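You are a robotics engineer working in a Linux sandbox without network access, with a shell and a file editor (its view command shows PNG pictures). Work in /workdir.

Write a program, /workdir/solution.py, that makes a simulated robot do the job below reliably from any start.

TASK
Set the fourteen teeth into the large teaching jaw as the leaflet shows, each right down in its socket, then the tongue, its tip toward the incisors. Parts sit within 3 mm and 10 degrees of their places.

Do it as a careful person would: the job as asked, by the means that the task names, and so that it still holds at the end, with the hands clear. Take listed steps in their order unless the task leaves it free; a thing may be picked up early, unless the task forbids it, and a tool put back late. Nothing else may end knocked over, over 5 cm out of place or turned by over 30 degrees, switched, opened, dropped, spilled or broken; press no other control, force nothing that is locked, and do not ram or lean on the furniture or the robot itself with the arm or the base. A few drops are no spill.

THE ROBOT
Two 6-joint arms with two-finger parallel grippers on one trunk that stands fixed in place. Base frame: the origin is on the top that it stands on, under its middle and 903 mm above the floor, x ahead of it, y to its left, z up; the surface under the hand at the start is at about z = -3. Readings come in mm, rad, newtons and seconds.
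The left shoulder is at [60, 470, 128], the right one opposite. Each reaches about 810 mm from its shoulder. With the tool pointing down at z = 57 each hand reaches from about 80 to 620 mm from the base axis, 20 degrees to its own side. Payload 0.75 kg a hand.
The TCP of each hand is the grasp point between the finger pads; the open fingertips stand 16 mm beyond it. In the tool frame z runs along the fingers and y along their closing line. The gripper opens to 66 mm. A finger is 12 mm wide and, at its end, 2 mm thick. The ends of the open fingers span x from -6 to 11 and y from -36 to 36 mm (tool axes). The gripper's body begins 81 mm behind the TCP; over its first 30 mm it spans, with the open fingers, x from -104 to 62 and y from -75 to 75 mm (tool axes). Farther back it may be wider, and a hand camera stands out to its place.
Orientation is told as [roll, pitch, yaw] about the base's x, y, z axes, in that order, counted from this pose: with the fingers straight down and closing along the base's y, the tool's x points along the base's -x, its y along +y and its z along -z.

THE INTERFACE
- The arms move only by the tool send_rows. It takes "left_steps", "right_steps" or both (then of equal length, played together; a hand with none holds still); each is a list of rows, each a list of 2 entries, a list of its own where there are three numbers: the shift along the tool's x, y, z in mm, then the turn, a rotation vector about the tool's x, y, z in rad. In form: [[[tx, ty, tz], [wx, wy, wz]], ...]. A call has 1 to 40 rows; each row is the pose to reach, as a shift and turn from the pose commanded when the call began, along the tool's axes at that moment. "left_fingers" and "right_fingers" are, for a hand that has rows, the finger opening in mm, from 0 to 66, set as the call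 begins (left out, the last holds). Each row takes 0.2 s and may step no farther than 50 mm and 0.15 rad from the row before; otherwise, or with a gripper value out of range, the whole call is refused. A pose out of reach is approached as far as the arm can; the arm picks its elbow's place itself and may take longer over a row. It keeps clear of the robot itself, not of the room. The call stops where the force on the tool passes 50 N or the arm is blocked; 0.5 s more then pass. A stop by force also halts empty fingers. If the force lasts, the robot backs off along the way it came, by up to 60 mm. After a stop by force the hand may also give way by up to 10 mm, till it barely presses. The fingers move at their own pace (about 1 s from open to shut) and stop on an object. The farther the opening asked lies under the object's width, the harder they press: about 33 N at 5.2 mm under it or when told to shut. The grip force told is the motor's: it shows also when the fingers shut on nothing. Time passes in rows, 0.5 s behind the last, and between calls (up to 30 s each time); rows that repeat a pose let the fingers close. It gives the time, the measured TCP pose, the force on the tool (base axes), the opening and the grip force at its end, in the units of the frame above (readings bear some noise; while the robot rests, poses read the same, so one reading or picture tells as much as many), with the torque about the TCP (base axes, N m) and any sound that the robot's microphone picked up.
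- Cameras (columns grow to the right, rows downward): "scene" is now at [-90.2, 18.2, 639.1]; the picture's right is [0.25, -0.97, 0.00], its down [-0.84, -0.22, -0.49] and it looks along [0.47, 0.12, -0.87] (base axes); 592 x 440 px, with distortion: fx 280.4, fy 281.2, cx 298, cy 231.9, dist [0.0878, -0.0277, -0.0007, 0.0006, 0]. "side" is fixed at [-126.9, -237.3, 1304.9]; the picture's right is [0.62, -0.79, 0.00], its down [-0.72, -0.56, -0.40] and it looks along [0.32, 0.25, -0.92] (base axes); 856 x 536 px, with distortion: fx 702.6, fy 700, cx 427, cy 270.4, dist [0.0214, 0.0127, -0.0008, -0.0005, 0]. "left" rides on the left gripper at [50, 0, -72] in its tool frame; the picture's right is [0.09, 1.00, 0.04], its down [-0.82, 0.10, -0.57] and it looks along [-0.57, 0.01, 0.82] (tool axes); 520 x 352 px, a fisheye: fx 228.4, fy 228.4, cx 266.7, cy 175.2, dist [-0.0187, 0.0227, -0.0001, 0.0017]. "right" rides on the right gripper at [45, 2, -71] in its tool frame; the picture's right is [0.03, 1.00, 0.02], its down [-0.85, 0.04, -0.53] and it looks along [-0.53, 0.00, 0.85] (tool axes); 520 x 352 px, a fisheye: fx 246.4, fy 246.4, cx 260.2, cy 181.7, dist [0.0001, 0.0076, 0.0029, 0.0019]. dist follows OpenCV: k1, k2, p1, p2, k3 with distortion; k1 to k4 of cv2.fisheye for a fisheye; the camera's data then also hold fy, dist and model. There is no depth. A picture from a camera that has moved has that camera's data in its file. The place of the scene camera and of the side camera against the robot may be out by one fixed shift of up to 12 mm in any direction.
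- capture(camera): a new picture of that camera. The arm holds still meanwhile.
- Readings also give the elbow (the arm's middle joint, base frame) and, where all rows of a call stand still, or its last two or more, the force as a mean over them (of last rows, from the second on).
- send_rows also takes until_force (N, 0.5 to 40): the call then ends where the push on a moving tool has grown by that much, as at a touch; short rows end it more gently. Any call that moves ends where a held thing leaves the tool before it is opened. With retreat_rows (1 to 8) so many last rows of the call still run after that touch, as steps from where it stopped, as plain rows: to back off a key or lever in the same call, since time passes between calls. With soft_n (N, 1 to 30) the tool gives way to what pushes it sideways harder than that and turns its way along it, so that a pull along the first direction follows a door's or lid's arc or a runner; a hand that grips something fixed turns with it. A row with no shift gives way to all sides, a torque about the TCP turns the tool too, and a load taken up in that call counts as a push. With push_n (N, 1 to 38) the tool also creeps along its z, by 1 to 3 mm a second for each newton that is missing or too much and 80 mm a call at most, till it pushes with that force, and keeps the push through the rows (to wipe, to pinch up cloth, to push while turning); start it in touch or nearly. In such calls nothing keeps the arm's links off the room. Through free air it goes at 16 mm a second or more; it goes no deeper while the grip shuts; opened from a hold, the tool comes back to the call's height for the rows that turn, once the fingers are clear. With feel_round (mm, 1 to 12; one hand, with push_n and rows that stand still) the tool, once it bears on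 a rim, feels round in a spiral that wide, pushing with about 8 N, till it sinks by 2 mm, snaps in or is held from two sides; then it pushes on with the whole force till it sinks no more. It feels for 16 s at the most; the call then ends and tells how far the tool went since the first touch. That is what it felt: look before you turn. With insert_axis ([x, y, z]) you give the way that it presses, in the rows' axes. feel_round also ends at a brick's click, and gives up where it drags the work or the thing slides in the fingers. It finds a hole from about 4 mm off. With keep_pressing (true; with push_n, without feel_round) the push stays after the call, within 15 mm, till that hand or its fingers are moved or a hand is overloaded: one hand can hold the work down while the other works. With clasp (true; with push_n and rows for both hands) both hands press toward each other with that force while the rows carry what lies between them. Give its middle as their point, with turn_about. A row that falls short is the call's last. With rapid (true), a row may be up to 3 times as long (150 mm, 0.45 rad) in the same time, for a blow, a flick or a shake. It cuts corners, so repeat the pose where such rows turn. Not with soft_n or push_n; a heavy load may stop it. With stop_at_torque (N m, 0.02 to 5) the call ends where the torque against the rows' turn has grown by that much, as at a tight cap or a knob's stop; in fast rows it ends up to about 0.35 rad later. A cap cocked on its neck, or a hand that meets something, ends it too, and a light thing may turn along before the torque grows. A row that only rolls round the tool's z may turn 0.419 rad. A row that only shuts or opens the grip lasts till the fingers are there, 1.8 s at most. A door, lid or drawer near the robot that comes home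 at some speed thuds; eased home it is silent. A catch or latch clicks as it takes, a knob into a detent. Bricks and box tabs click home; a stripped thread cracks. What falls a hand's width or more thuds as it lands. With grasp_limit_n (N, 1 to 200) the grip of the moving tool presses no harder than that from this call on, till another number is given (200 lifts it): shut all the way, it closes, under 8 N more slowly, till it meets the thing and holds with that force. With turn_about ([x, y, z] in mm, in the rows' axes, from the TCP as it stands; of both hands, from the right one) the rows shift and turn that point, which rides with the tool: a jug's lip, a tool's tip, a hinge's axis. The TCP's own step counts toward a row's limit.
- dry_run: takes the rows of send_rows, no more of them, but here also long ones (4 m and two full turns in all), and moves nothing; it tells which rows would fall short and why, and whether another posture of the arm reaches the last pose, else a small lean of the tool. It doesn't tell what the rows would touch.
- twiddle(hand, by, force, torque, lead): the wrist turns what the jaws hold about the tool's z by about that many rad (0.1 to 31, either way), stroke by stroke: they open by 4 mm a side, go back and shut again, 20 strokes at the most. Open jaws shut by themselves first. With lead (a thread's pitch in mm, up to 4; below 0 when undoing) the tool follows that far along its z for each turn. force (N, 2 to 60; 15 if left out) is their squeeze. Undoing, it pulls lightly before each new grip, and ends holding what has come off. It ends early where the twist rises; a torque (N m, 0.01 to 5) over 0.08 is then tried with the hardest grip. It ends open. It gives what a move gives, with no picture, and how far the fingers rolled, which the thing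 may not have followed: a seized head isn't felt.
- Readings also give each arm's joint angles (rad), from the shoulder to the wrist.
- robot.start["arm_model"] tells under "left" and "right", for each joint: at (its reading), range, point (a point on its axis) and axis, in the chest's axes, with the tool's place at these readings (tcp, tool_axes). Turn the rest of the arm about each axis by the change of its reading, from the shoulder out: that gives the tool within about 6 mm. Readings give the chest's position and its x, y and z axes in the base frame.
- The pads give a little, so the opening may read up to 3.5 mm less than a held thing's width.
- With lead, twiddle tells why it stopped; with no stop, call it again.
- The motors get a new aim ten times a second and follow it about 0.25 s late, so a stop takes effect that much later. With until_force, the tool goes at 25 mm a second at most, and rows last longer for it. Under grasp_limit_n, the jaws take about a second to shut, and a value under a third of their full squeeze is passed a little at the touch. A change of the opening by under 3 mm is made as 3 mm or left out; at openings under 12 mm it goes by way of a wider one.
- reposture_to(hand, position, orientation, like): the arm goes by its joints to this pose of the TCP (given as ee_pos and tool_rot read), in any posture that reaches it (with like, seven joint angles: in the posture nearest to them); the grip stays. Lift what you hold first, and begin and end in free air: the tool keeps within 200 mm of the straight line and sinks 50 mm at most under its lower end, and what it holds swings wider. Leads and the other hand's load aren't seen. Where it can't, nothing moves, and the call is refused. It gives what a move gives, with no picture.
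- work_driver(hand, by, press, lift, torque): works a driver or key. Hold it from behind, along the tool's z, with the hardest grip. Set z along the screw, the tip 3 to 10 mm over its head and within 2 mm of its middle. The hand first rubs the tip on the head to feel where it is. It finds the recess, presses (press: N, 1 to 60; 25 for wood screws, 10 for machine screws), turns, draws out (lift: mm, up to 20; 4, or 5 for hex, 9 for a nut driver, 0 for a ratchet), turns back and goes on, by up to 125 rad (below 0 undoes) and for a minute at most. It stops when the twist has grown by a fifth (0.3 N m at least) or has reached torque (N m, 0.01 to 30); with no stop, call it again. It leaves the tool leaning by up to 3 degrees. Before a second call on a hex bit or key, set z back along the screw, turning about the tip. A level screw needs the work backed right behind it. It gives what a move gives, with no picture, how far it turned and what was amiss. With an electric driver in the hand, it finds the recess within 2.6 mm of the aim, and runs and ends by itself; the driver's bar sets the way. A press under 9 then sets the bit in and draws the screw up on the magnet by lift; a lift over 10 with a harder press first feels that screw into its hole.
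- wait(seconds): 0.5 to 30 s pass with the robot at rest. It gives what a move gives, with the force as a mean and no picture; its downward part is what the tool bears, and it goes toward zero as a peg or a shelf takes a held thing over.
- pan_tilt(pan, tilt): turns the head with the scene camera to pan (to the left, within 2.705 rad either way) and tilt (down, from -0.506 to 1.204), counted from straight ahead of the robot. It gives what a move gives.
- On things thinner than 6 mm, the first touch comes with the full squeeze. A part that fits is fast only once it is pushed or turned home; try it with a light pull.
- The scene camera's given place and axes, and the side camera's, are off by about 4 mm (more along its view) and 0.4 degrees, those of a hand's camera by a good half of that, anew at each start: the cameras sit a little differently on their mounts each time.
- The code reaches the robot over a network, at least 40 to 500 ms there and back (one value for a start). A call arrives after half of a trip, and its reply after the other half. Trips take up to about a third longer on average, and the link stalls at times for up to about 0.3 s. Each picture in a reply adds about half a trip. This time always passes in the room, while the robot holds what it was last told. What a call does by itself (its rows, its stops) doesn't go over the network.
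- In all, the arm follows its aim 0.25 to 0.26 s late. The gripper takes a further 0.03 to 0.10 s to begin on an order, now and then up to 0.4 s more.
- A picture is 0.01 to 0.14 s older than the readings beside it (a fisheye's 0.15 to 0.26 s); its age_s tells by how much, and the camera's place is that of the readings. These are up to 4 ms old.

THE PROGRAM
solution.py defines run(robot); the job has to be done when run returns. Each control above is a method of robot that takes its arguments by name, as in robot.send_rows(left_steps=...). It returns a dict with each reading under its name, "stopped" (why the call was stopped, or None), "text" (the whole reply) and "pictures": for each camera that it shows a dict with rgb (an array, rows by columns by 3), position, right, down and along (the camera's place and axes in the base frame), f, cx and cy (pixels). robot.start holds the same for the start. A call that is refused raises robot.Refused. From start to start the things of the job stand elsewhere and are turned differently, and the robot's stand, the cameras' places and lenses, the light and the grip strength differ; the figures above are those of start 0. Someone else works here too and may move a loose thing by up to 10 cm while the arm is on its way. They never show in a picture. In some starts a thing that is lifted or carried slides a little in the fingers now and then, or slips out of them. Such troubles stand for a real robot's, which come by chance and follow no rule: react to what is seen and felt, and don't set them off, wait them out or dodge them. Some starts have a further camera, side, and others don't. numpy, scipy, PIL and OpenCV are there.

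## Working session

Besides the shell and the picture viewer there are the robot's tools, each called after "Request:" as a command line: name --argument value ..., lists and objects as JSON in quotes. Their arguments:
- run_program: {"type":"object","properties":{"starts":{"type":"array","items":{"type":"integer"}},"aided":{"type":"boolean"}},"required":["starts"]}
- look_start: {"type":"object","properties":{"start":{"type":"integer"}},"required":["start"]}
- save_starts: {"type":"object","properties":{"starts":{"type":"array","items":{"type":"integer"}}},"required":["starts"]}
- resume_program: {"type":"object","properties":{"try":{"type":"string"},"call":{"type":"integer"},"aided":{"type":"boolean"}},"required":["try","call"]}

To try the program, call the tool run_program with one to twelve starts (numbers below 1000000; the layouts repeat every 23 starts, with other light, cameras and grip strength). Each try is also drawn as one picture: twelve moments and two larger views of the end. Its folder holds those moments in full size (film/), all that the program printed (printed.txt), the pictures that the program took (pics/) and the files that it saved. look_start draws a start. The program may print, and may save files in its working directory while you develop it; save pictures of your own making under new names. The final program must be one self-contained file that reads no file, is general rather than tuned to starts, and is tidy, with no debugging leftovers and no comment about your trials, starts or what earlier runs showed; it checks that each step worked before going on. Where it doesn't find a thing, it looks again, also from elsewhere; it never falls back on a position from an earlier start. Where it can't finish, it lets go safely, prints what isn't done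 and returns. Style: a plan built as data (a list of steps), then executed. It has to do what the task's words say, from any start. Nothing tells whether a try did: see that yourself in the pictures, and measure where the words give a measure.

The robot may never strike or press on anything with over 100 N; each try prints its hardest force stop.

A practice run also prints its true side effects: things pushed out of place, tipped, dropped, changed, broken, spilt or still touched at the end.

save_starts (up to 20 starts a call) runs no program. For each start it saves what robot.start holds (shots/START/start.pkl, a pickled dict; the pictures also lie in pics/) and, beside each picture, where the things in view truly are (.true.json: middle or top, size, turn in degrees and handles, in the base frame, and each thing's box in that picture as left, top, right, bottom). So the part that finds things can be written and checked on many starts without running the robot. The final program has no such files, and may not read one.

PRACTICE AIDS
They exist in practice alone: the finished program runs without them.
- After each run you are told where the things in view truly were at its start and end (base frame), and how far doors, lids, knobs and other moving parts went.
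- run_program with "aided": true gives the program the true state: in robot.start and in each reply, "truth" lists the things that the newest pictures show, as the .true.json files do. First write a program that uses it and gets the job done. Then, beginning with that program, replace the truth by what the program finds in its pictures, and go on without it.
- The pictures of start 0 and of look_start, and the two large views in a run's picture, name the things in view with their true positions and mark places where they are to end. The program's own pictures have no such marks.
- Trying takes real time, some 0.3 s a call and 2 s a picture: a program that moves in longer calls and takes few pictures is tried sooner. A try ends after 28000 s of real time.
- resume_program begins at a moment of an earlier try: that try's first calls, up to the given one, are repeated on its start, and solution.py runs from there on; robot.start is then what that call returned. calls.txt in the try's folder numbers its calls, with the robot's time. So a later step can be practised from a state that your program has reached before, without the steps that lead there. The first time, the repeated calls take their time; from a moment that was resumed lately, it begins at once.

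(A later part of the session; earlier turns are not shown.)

View /workdir/runs/003_start2/pics/000_side.png

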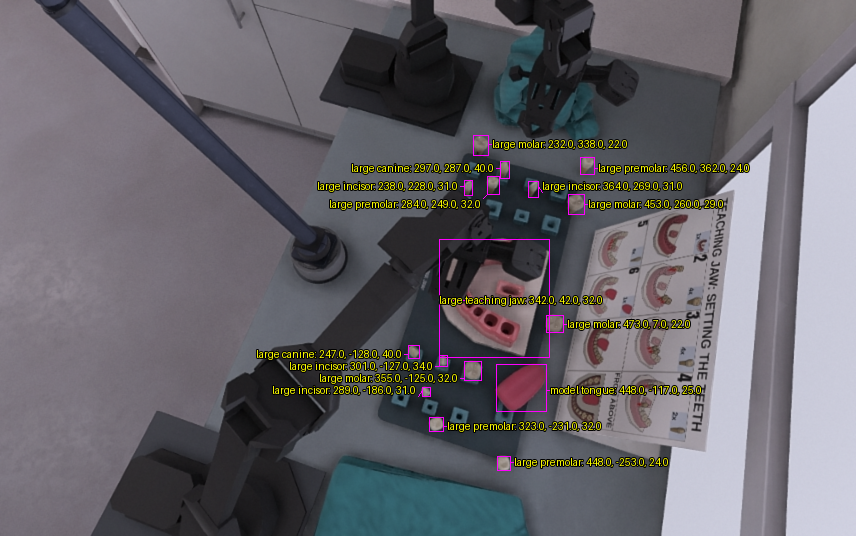

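```bash
cd /workdir; mkdir -p v; python3 -c "
import cv2,numpy as np
ims=[cv2.imread(f'shots/{s}/pics/000_side.png')[40:420,280:720] for s in range(12)]
im=np.vstack([np.hstack(ims[i:i+4]) for i in range(0,12,4)])
cv2.imwrite('v/a.png',im)
ims=[cv2.imread(f'shots/{s}/pics/000_right.png') for s in range(9)]
im=np.vstack([np.hstack(ims[i:i+3]) for i in range(0,9,3)])
cv2.imwrite('v/b.png',im)
"; cat shots/15/pics/000_side.true.json
```

```text
{"time_s": 0.0, "things": [{"name": "large incisor", "centre": [271.0, 68.0, 31.0], "size": [16.0, 14.0, 55.0], "yaw": 40.0, "tilt": 0, "foot_top_z": [3.0, 59.0], "box": [405, 302, 415, 314]}, {"name": "large incisor", "centre": [316.0, -263.0, 30.0], "size": [16.0, 14.0, 55.0], "yaw": 171.0, "tilt": 0, "foot_top_z": [3.0, 58.0], "box": [598, 234, 609, 249]}, {"name": "large canine", "centre": [337.0, 164.0, 32.0], "size": [19.0, 16.0, 66.0], "yaw": -177.0, "tilt": 0, "foot_top_z": [-1.0, 65.0], "box": [338, 273, 349, 288]}, {"name": "large premolar", "centre": [398.0, -394.0, 20.0], "size": [20.0, 22.0, 56.0], "yaw": -82.0, "tilt": 0, "foot_top_z": [-8.0, 48.0], "box": [657, 174, 675, 194]}, {"name": "large premolar", "centre": [498.0, 116.0, 20.0], "size": [20.0, 22.0, 56.0], "yaw": -73.0, "tilt": 0, "foot_top_z": [-8.0, 48.0], "box": [349, 177, 363, 196]}, {"name": "large molar", "centre": [325.0, -302.0, 25.0], "size": [31.0, 29.0, 51.0], "yaw": 174.0, "tilt": 0, "foot_top_z": [-1.0, 50.0], "box": [617, 222, 636, 243]}, {"name": "large molar", "centre": [209.0, -72.0, 17.0], "size": [31.0, 29.0, 51.0], "yaw": 69.0, "tilt": 0, "foot_top_z": [-8.0, 42.0], "box": [495, 319, 515, 338]}, {"name": "large incisor", "centre": [299.0, -363.0, 27.0], "size": [16.0, 14.0, 55.0], "yaw": 178.0, "tilt": 0, "foot_top_z": [-1.0, 55.0], "box": [658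, 233, 672, 249]}, {"name": "large incisor", "centre": [381.0, 125.0, 27.0], "size": [16.0, 14.0, 55.0], "yaw": -73.0, "tilt": 0, "foot_top_z": [-1.0, 55.0], "box": [358, 245, 368, 259]}, {"name": "large canine", "centre": [263.0, -262.0, 35.0], "size": [19.0, 16.0, 66.0], "yaw": 131.0, "tilt": 0, "foot_top_z": [2.0, 68.0], "box": [606, 264, 620, 280]}, {"name": "large premolar", "centre": [216.0, 97.0, 20.0], "size": [20.0, 22.0, 56.0], "yaw": 148.0, "tilt": 0, "foot_top_z": [-8.0, 48.0], "box": [392, 338, 407, 353]}, {"name": "large premolar", "centre": [202.0, -234.0, -1.0], "size": [20.0, 22.0, 56.0], "yaw": -26.0, "tilt": 82, "foot_top_z": [-15.0, 14.0], "box": [594, 302, 610, 335]}, {"name": "large molar", "centre": [452.0, 63.0, 30.0], "size": [31.0, 29.0, 51.0], "yaw": 108.0, "tilt": 0, "foot_top_z": [5.0, 55.0], "box": [383, 192, 402, 213]}, {"name": "large molar", "centre": [316.0, 111.0, 25.0], "size": [31.0, 29.0, 51.0], "yaw": 157.0, "tilt": 0, "foot_top_z": [-1.0, 50.0], "box": [369, 276, 388, 296]}, {"name": "model tongue", "centre": [470.0, -357.0, 21.0], "size": [96.0, 51.0, 44.0], "yaw": 78.0, "tilt": 0, "foot_top_z": [-1.0, 43.0], "box": [604, 134, 663, 164]}, {"name": "rumpled scrub top", "centre": [365.0, 383.0, 35.0], "corners": [[291.0, 294.0, -5.0], [511.0, 314.0, -1.0], [468.0, 465.0, -7.0], [291.0, 448.0, 53.0]], "top_z": 136.0, "own_corners": [[371.0, 289.0, -5.0], [346.0, 394.0, -7.0], [492.0, 299.0, 4.0], [303.0, 315.0, -7.0]], "lies_open": 0.12, "neck": [400.0, 492.0, -4.0], "box": [125, 206, 276, 356]}]}
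```

View /workdir/v/a.png

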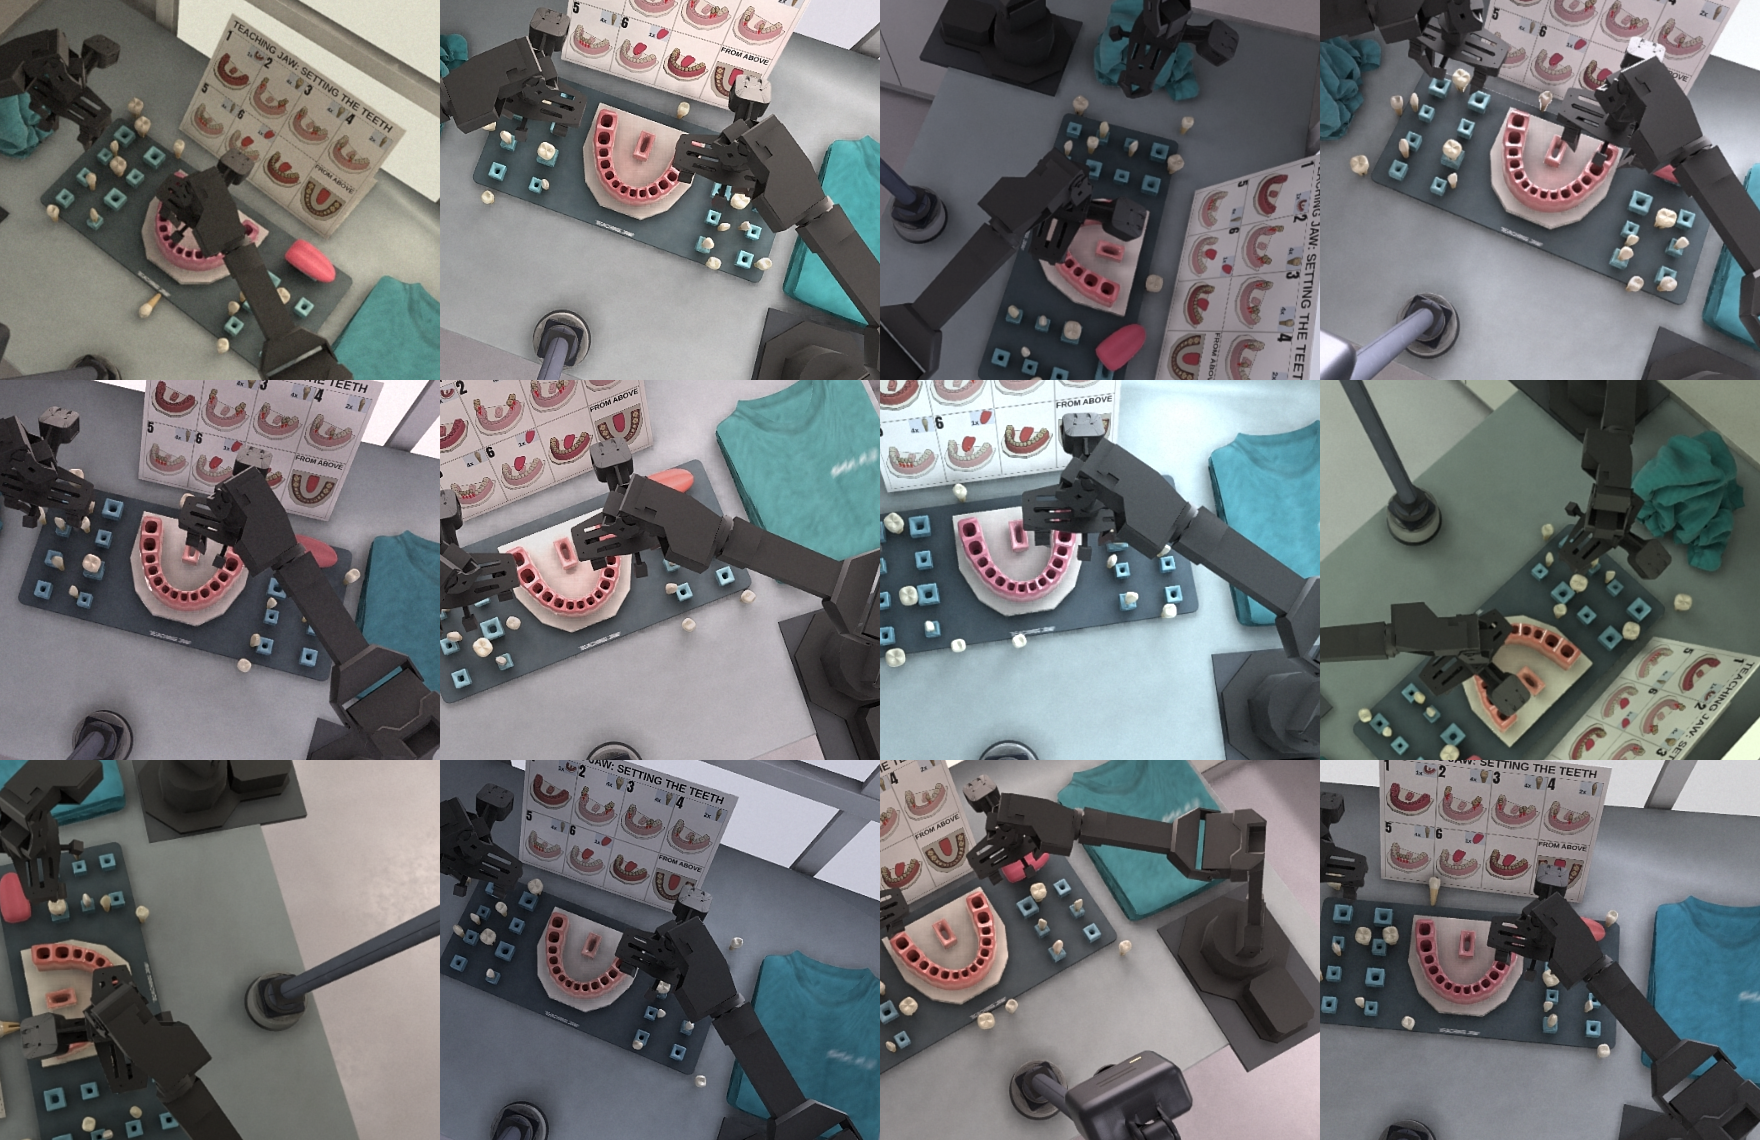

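View /workdir/v/b.png

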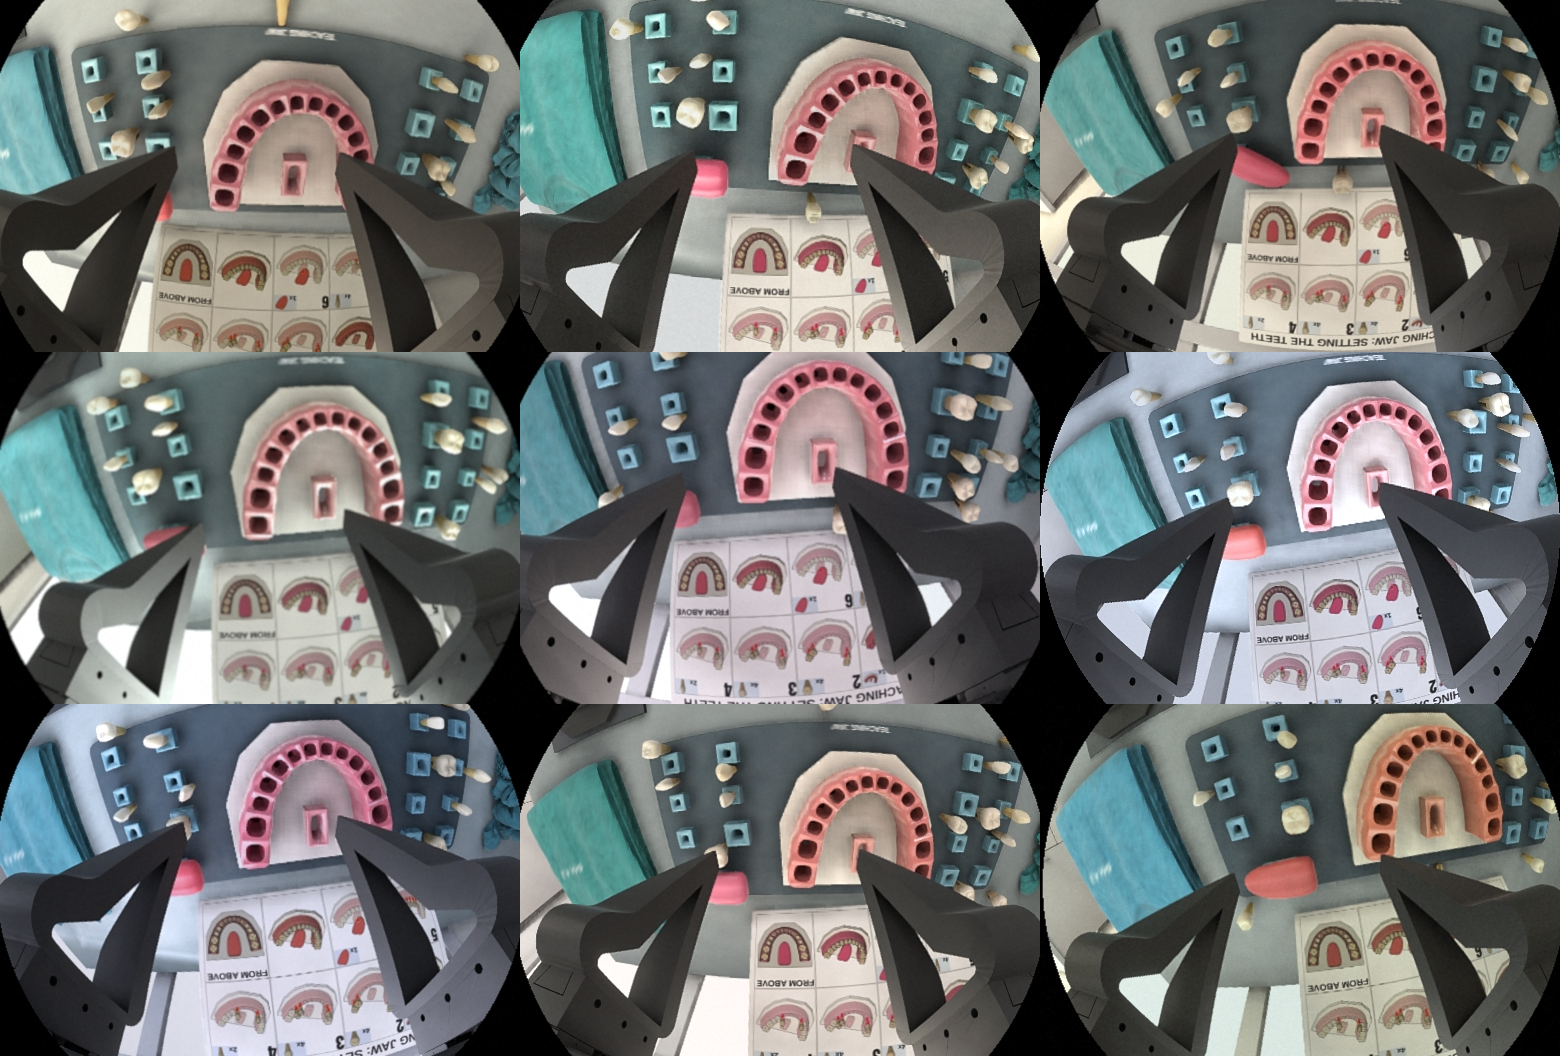

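View /workdir/shots/15/pics/000_side.png

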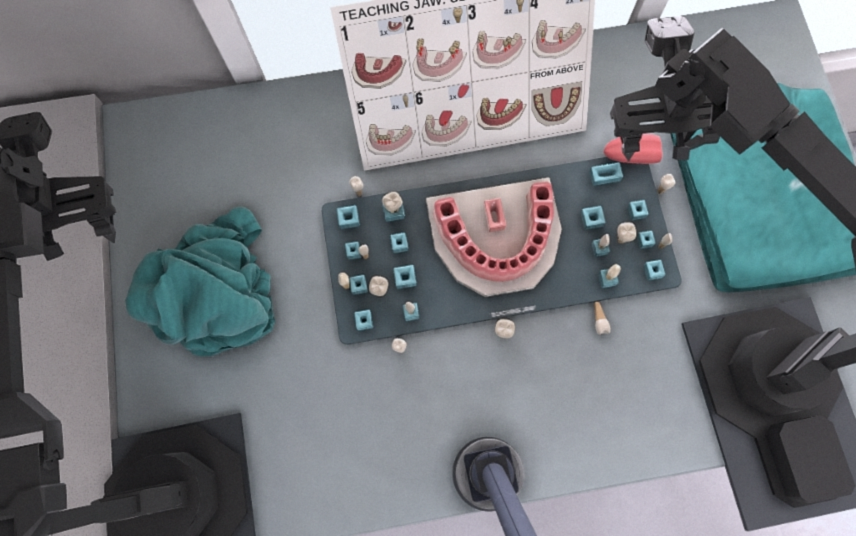

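```bash
cd /workdir; mkdir -p dev; cat > dev/exbase.py <<'E'
import numpy as np, pickle, time, os, sys
from scipy.spatial.transform import Rotation as Rot
R0=np.diag([-1.,1,-1])
def rpy(r): return Rot.from_euler('xyz',r).as_matrix()@R0
def to_rpy(R): return Rot.from_matrix(R@R0).as_euler('xyz')
LOG=[]
def strip(r):
    return r
class Arm:
    def __init__(s,robot,name):
        s.robot=robot; s.n=name; s.last=robot.start
        s.p=np.array(robot.start[name+'_ee_pos']); s.R=rpy(robot.start[name+'_tool_rot'])
    def meas(s): return np.array(s.last[s.n+'_ee_pos']),rpy(s.last[s.n+'_tool_rot'])
    def go(s,p,R,fingers=None,step=35,rstep=0.13,hold=1,tag='',**kw):
        p=np.array(p,float)
        d=s.R.T@(p-s.p); w=Rot.from_matrix(s.R.T@R).as_rotvec()
        n=int(max(1,np.ceil(np.linalg.norm(d)/step),np.ceil(np.linalg.norm(w)/rstep)))
        rows=[[list(d*k/n),list(w*k/n)] for k in range(1,n+1)]+[[list(d),list(w)]]*hold
        a={s.n+'_steps':rows}
        if fingers is not None: a[s.n+'_fingers']=fingers
        t=time.time()
        r=s.robot.send_rows(**a,**kw); s.last=r
        s.p=p; s.R=R
        LOG.append(dict(kind='go',hand=s.n,p=p,R=R,r=r,tag=tag))
        mp,mR=s.meas()
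        print(tag,s.n,'cmd',p.round(1),'err',(mp-p).round(1),np.degrees(Rot.from_matrix(mR@R.T).as_rotvec()).round(1),'F',r[s.n+'_contact_force'],'w',r[s.n+'_width'],r['stopped'],list(r['pictures']),'t',r['time_s'],round(time.time()-t,1))
        return r
    def cap(s,tag='',cam=None):
        r=s.robot.capture(camera=cam or s.n)
        LOG.append(dict(kind='cap',hand=s.n,p=s.p,R=s.R,r=r,tag=tag,cam=cam or s.n))
        return r
def save(robot):
    pickle.dump([dict(kind='start',r=robot.start)]+LOG,open('log.pkl','wb'))
E
cat > dev/ex1.py <<'E'
def run(robot):
    print(os.getcwd(), os.listdir('.'), [x for x in dir(robot) if not x.startswith('_')])
    a=Arm(robot,'right')
    r=a.go([370,-200,260],rpy([0,0,0]))
    print(r['text']); print(list(r))
    r=a.cap(); print(r['text']); print(list(r))
    r=robot.dry_run(right_steps=[[[0,300,0],[0,0,0]]]); print(r['text'],list(r))
    try:
        for y in (-130,-30):
            a.go([470,y,230],rpy([0,-0.45,0])); a.cap('leaf')
            a.go([500,y,140],rpy([0,-0.45,0])); a.cap('leaf')
            a.go([450,y,230],rpy([0,-0.45,0]))
        a.go([370,-90,200],rpy([0,0.3,0]));a.cap('jaw')
        a.go([370,-90,130],rpy([0,0.3,0]));a.cap('jaw')
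        a.go([320,-90,110],rpy([0,0.3,0]));a.cap('jaw')
        a.go([320,-270,150],rpy([0,0,0]))
        a.go([325,-302,85],rpy([0,0,0]));a.cap('t')
        a.go([263,-262,100],rpy([0,0,0]));a.cap('t')
        a.go([202,-234,100],rpy([0,0,0]));a.cap('t')
        a.go([202,-234,40],rpy([0,0,0]));a.cap('t')
        a.go([202,-234,120],rpy([0,0,0]))
        a.go([209,-72,120],rpy([0,0,0]))
        a.go([209,-72,70],rpy([0,0,0]));a.cap('t')
        a.go([209,-72,170],rpy([0,0,0]))
    finally:
        save(robot)
E
cat dev/exbase.py dev/ex1.py > solution.py
```

```text
(no output)
```

Request:
run_program --starts '[15]' --aided true

```text
start 15: the program ran to its end; ended at 34 s after 33 calls; force stops 0; side effects: none; picture: runs/004_start15/film.png
truly, at the start (base frame, mm): large incisor middle [271.0, 68.0, 31.0], turned 40.0 degrees; large incisor middle [316.0, -263.0, 30.0], turned 171.0 degrees; large canine middle [337.0, 164.0, 32.0], turned -177.0 degrees; large premolar middle [398.0, -394.0, 20.0], turned -82.0 degrees; large premolar middle [498.0, 116.0, 20.0], turned -73.0 degrees; large molar middle [325.0, -302.0, 25.0], turned 174.0 degrees; large molar middle [209.0, -72.0, 17.0], turned 69.0 degrees; large incisor middle [299.0, -363.0, 27.0], turned 178.0 degrees; large incisor middle [381.0, 125.0, 27.0], turned -73.0 degrees; large canine middle [263.0, -262.0, 35.0], turned 131.0 degrees; large premolar middle [216.0, 97.0, 20.0], turned 148.0 degrees; large premolar middle [202.0, -234.0, -1.0], turned -26.0 degrees; large molar middle [452.0, 63.0, 30.0], turned 108.0 degrees; large molar middle [316.0, 111.0, 25.0], turned 157.0 degrees; model tongue middle [470.0, -357.0, 21.0], turned 78.0 degrees; rumpled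 scrub top middle [365.0, 383.0, 35.0], its own corners (two of the hem, then the upper outer ends) [[371.0, 289.0, -5.0], [346.0, 394.0, -7.0], [492.0, 299.0, 4.0], [303.0, 315.0, -7.0]], the middle of its top edge [400.0, 492.0, -4.0], 12% lying open
truly, at the end (base frame, mm): large incisor middle [271.0, 68.0, 31.0], turned 40.0 degrees; large incisor middle [316.0, -263.0, 30.0], turned 171.0 degrees; large canine middle [337.0, 164.0, 32.0], turned -177.0 degrees; large premolar middle [398.0, -394.0, 20.0], turned -82.0 degrees; large premolar middle [498.0, 116.0, 20.0], turned -73.0 degrees; large molar middle [325.0, -302.0, 25.0], turned 174.0 degrees; large molar middle [209.0, -72.0, 17.0], turned 69.0 degrees; large incisor middle [299.0, -363.0, 27.0], turned 178.0 degrees; large incisor middle [381.0, 125.0, 27.0], turned -73.0 degrees; large canine middle [263.0, -262.0, 35.0], turned 131.0 degrees; large premolar middle [216.0, 97.0, 20.0], turned 148.0 degrees; large premolar middle [202.0, -234.0, -1.0], turned -26.0 degrees; large molar middle [452.0, 63.0, 30.0], turned 108.0 degrees; large molar middle [316.0, 111.0, 25.0], turned 157.0 degrees; model tongue middle [470.0, -357.0, 21.0], turned 78.0 degrees; large teaching jaw middle [365.0, -99.0, 28.0], turned -92.0 degrees
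ce', 'right_joint angles', 'right_elbow', "right joints allow a turn about the tool's z of", 'chest position', 'chest axes', 'head pan, tilt', 'truth', 'pictures']
taken
['stopped', 'text', 'taken', 'truth', 'pictures']
right hand would fall short: row 1 (row 1: the arm is stretched; short by 170.0 mm and 0.0 rad; no clear posture reaches the last pose from here) ['stopped', 'text', 'right hand would fall short', 'truth', 'pictures']
 right cmd [ 470. -130.  230.] err [-0.2 -2.8 -1.1] [-0.6  0.4  0.2] F [-4.7, -5.4, -2.1] w 65.9 None [] t 3.7 1.1
 right cmd [ 500. -130.  140.] err [-2.4  4.   4.5] [ 0.  -0.2  0.7] F [1.2, 1.9, 1.5] w 65.9 None [] t 5.6 1.0
 right cmd [ 450. -130.  230.] err [  0.7  -0.1 -12. ] [-1.6  1.   0.4] F [0.0, -0.5, -2.9] w 65.9 None [] t 7.5 1.0
 right cmd [470. -30. 230.] err [ -1.6 -12.8  -1.3] [-0.5  0.1 -0.1] F [-2.8, -3.7, -1.2] w 65.9 None [] t 8.9 1.0
 right cmd [500. -30. 140.] err [-3.8 -8.6 -2.9] [-0.6 -0.   0.8] F [3.0, 3.9, 2.0] w 65.9 None [] t 10.8 1.1
 right cmd [450. -30. 230.] err [ -2.5 -10.6 -18. ] [-1.7  1.1 -0. ] F [1.0, -0.5, -3.0] w 65.9 None [] t 12.7 1.0
 right cmd [370. -90. 200.] err [-1.8 -8.  -9.9] [-1.   0.3 -0.1] F [8.0, 7.9, 2.8] w 65.9 None [] t 14.8 1.3
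 right cmd [370. -90. 130.] err [-3.5 -9.4 -7.8] [-0.9  0.4 -0. ] F [5.9, 7.0, -0.2] w 65.9 None [] t 16.5 0.9
 right cmd [320. -90. 110.] err [  0.2 -12.   -7.2] [-1.   0.2  0.2] F [5.6, 4.7, -0.8] w 65.9 None [] t 18.1 0.9
 right cmd [ 320. -270.  150.] err [ -1.8 -10.4  -2.2] [-0.3  0.4  0.1] F [3.8, 3.7, 0.5] w 65.9 None [] t 20.6 1.4
 right cmd [ 325. -302.   85.] err [-2.  -8.6  3.2] [ 0.3 -0.7  0. ] F [0.3, 0.5, 2.0] w 65.9 None [] t 22.1 1.0
 right cmd [ 263. -262.  100.] err [ -0.2 -11.8  -1.2] [-0.2 -0.3 -0. ] F [3.8, 3.0, -1.1] w 65.9 None [] t 24.0 1.1
 right cmd [ 202. -234.  100.] err [  0.2 -11.9  -1.4] [-0.4 -0.5 -0. ] F [2.1, 2.9, -1.0] w 65.9 None [] t 25.6 0.9
 right cmd [ 202. -234.   40.] err [  0.4 -10.8   3.1] [ 0.2 -0.9  0.2] F [0.6, -0.2, 1.5] w 65.9 None [] t 27.3 1.0
 right cmd [ 202. -234.  120.] err [ -1.4 -15.7  -6.1] [-1.2 -0.2 -0.2] F [-0.5, -0.4, -3.2] w 65.9 None [] t 29.1 1.1
 right cmd [209. -72. 120.] err [ -1.2 -16.5  -1.2] [-0.7 -0.6 -0. ] F [-0.5, -5.1, -0.6] w 65.9 None [] t 31.1 1.3
 right cmd [209. -72.  70.] err [  0.2 -11.6   3.3] [ 0.  -0.8  0.2] F [0.1, 0.8, 2.9] w 65.9 None [] t 32.4 0.8
 right cmd [209. -72. 170.] err [ -0.1 -14.8 -10.4] [-1.9 -0.3 -0.1] F [0.6, -0.5, -3.4] w 65.9 None [] t 34.2 1.0
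```

```bash
cd /workdir; ls runs/004_start15 runs/004_start15/pics; head -50 runs/004_start15/printed.txt; cat runs/004_start15/calls.txt | head -20
```

```text
runs/004_start15:
calls.txt
film
film.png
log.pkl
pics
printed.txt
solution.py

runs/004_start15/pics:
000_left.json
000_left.png
000_right.json
000_right.png
000_scene.json
000_scene.png
000_side.json
000_side.png
002_right.json
002_right.png
005_right.json
005_right.png
008_right.json
008_right.png
011_right.json
011_right.png
014_right.json
014_right.png
017_right.json
017_right.png
020_right.json
020_right.png
022_right.json
022_right.png
026_right.json
026_right.png
028_right.json
028_right.png
030_right.json
030_right.png
033_right.json
033_right.png
038_right.json
038_right.png
/workdir/runs/004_start15 ['.link', 'solution.py', 'printed.txt', 'pics'] ['Refused', 'start']
 right cmd [ 370. -200.  260.] err [-1.1 -1.6 -0.1] [-0.4 -0.   0.1] F [-4.5, -4.5, -2.9] w 65.9 None [] t 1.5 1.1
time_s: 1.5
left_ee_pos: [395.6, 469.6, 248.3]
left_tool_rot: [0.002, 0.019, -0.005]
left_contact_force: [-1.1, -0.1, -0.8]
left_wrist_torque: [-0.04, 0.01, -0.06]
left_width: 65.9
left_grip_force: 0.1
left_joint angles: [0.002, -0.065, 0.0, 1.581, -0.002, 1.646, -0.003]
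left_elbow: [100.2, 469.9, 431.0]
right_ee_pos: [368.9, -201.6, 259.9]
right_tool_rot: [-0.007, 0.0, 0.002]
right_contact_force: [-4.5, -4.5, -2.9]
right_wrist_torque: [0.06, -0.04, 0.05]
right_width: 65.9
right_grip_force: 0.0
right_joint angles: [0.719, 0.187, 0.0, 1.225, -0.005, 1.735, 0.716]
right_elbow: [146.2, -395.0, 412.0]
right joints allow a turn about the tool's z of: [2.269, -3.665]
chest position: [-0.1, -0.0, 128.0]
chest axes: [[1.0, 0.0, 0.0], [0.0, 1.0, 0.0], [0.0, 0.0, 1.0]]
head pan, tilt: [-0.36, 1.073]
['stopped', 'text', 'time_s', 'left_ee_pos', 'left_tool_rot', 'left_contact_force', 'left_wrist_torque', 'left_width', 'left_grip_force', 'left_joint angles', 'left_elbow', 'right_ee_pos', 'right_tool_rot', 'right_contact_force', 'right_wrist_torque', 'right_width', 'right_grip_force', 'right_joint angles', 'right_elbow', "right joints allow a turn about the tool's z of", 'chest position', 'chest axes', 'head pan, tilt', 'truth', 'pictures']
taken
['stopped', 'text', 'taken', 'truth', 'pictures']
right hand would fall short: row 1 (row 1: the arm is stretched; short by 170.0 mm and 0.0 rad; no clear posture reaches the last pose from here) ['stopped', 'text', 'right hand would fall short', 'truth', 'pictures']
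 right cmd [ 470. -130.  230.] err [-0.2 -2.8 -1.1] [-0.6  0.4  0.2] F [-4.7, -5.4, -2.1] w 65.9 None [] t 3.7 1.1
 right cmd [ 500. -130.  140.] err [-2.4  4.   4.5] [ 0.  -0.2  0.7] F [1.2, 1.9, 1.5] w 65.9 None [] t 5.6 1.0
 right cmd [ 450. -130.  230.] err [  0.7  -0.1 -12. ] [-1.6  1.   0.4] F [0.0, -0.5, -2.9] w 65.9 None [] t 7.5 1.0
 right cmd [470. -30. 230.] err [ -1.6 -12.8  -1.3] [-0.5  0.1 -0.1] F [-2.8, -3.7, -1.2] w 65.9 None [] t 8.9 1.0
 right cmd [500. -30. 140.] err [-3.8 -8.6 -2.9] [-0.6 -0.   0.8] F [3.0, 3.9, 2.0] w 65.9 None [] t 10.8 1.1
 right cmd [450. -30. 230.] err [ -2.5 -10.6 -18. ] [-1.7  1.1 -0. ] F [1.0, -0.5, -3.0] w 65.9 None [] t 12.7 1.0
 right cmd [370. -90. 200.] err [-1.8 -8.  -9.9] [-1.   0.3 -0.1] F [8.0, 7.9, 2.8] w 65.9 None [] t 14.8 1.3
 right cmd [370. -90. 130.] err [-3.5 -9.4 -7.8] [-0.9  0.4 -0. ] F [5.9, 7.0, -0.2] w 65.9 None [] t 16.5 0.9
 right cmd [320. -90. 110.] err [  0.2 -12.   -7.2] [-1.   0.2  0.2] F [5.6, 4.7, -0.8] w 65.9 None [] t 18.1 0.9
 right cmd [ 320. -270.  150.] err [ -1.8 -10.4  -2.2] [-0.3  0.4  0.1] F [3.8, 3.7, 0.5] w 65.9 None [] t 20.6 1.4
 right cmd [ 325. -302.   85.] err [-2.  -8.6  3.2] [ 0.3 -0.7  0. ] F [0.3, 0.5, 2.0] w 65.9 None [] t 22.1 1.0
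 right cmd [ 263. -262.  100.] err [ -0.2 -11.8  -1.2] [-0.2 -0.3 -0. ] F [3.8, 3.0, -1.1] w 65.9 None [] t 24.0 1.1
 right cmd [ 202. -234.  100.] err [  0.2 -11.9  -1.4] [-0.4 -0.5 -0. ] F [2.1, 2.9, -1.0] w 65.9 None [] t 25.6 0.9
 right cmd [ 202. -234.   40.] err [  0.4 -10.8   3.1] [ 0.2 -0.9  0.2] F [0.6, -0.2, 1.5] w 65.9 None [] t 27.3 1.0
 right cmd [ 202. -234.  120.] err [ -1.4 -15.7  -6.1] [-1.2 -0.2 -0.2] F [-0.5, -0.4, -3.2] w 65.9 None [] t 29.1 1.1
 right cmd [209. -72. 120.] err [ -1.2 -16.5  -1.2] [-0.7 -0.6 -0. ] F [-0.5, -5.1, -0.6] w 65.9 None [] t 31.1 1.3
 right cmd [209. -72.  70.] err [  0.2 -11.6   3.3] [ 0.  -0.8  0.2] F [0.1, 0.8, 2.9] w 65.9 None [] t 32.4 0.8
 right cmd [209. -72. 170.] err [ -0.1 -14.8 -10.4] [-1.9 -0.3 -0.1] F [0.6, -0.5, -3.4] w 65.9 None [] t 34.2 1.0
1 1.5 s send_rows
2 1.7 s capture
3 2.0 s dry_run
4 3.7 s send_rows
5 4.0 s capture
6 5.6 s send_rows
7 5.8 s capture
8 7.5 s send_rows
9 8.9 s send_rows
10 9.2 s capture
11 10.8 s send_rows
12 11.0 s capture
13 12.7 s send_rows
14 14.8 s send_rows
15 15.0 s capture
16 16.5 s send_rows
17 16.7 s capture
18 18.1 s send_rows
19 18.4 s capture
20 20.6 s send_rows
```

View /workdir/runs/004_start15/film.png

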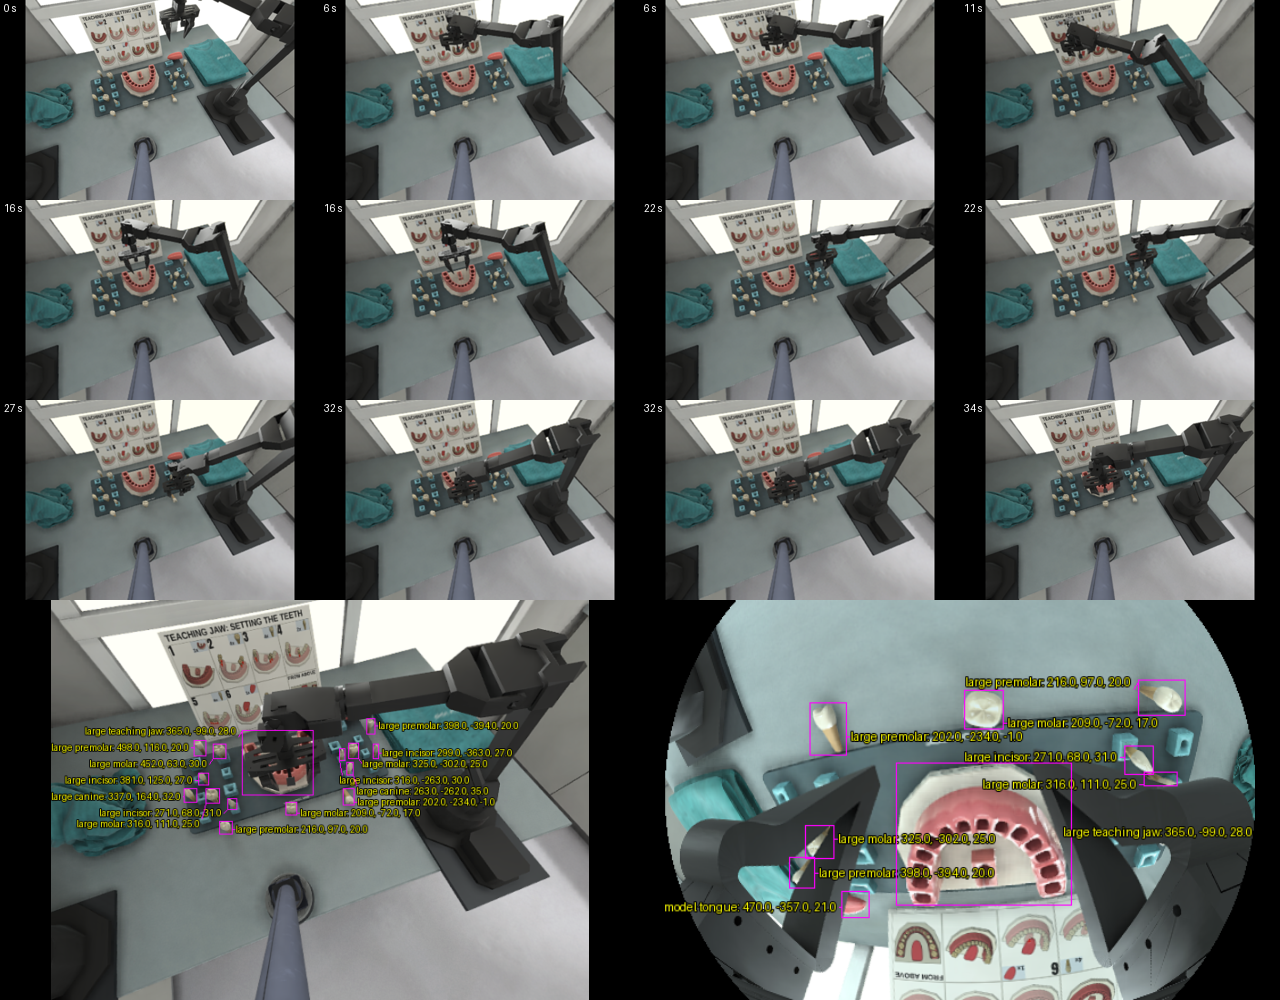

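```bash
cd /workdir; cat > dev/mont.py <<'E'
import cv2,numpy as np,sys
def mont(files,out,cols=2,scale=1.0,rot=False,crop=None,labels=True):
    ims=[]
    for f in files:
        im=cv2.imread(f) if isinstance(f,str) else f
        if crop: im=im[crop[1]:crop[3],crop[0]:crop[2]]
        if rot: im=im[::-1,::-1]
        im=cv2.resize(im,None,fx=scale,fy=scale,interpolation=cv2.INTER_CUBIC)
        if labels and isinstance(f,str): cv2.putText(im,f.split('/')[-1][:-4],(3,14),0,0.5,(0,255,255),1)
        ims.append(im)
    h=max(i.shape[0] for i in ims); w=max(i.shape[1] for i in ims)
    ims=[cv2.copyMakeBorder(i,0,h-i.shape[0],0,w-i.shape[1],0) for i in ims]
    while len(ims)%cols: ims.append(ims[0]*0)
    cv2.imwrite(out,np.vstack([np.hstack(ims[i:i+cols]) for i in range(0,len(ims),cols)]))
if __name__=='__main__':
    mont(sys.argv[4:],sys.argv[1],int(sys.argv[2]),float(sys.argv[3]))
E
python3 -c "
import sys; sys.path.insert(0,'dev')
from mont import *
d='runs/004_start15/pics/'
mont([d+f'{i:03d}_right.png' for i in (5,8,11,14)],'v/a.png',2,1.8,True)
mont([d+f'{i:03d}_right.png' for i in (17,20,22,26)],'v/b.png',2,1.8)
mont([d+f'{i:03d}_right.png' for i in (28,30,33,38)],'v/c.png',2,1.8)
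"
```

```text
(no output)
```

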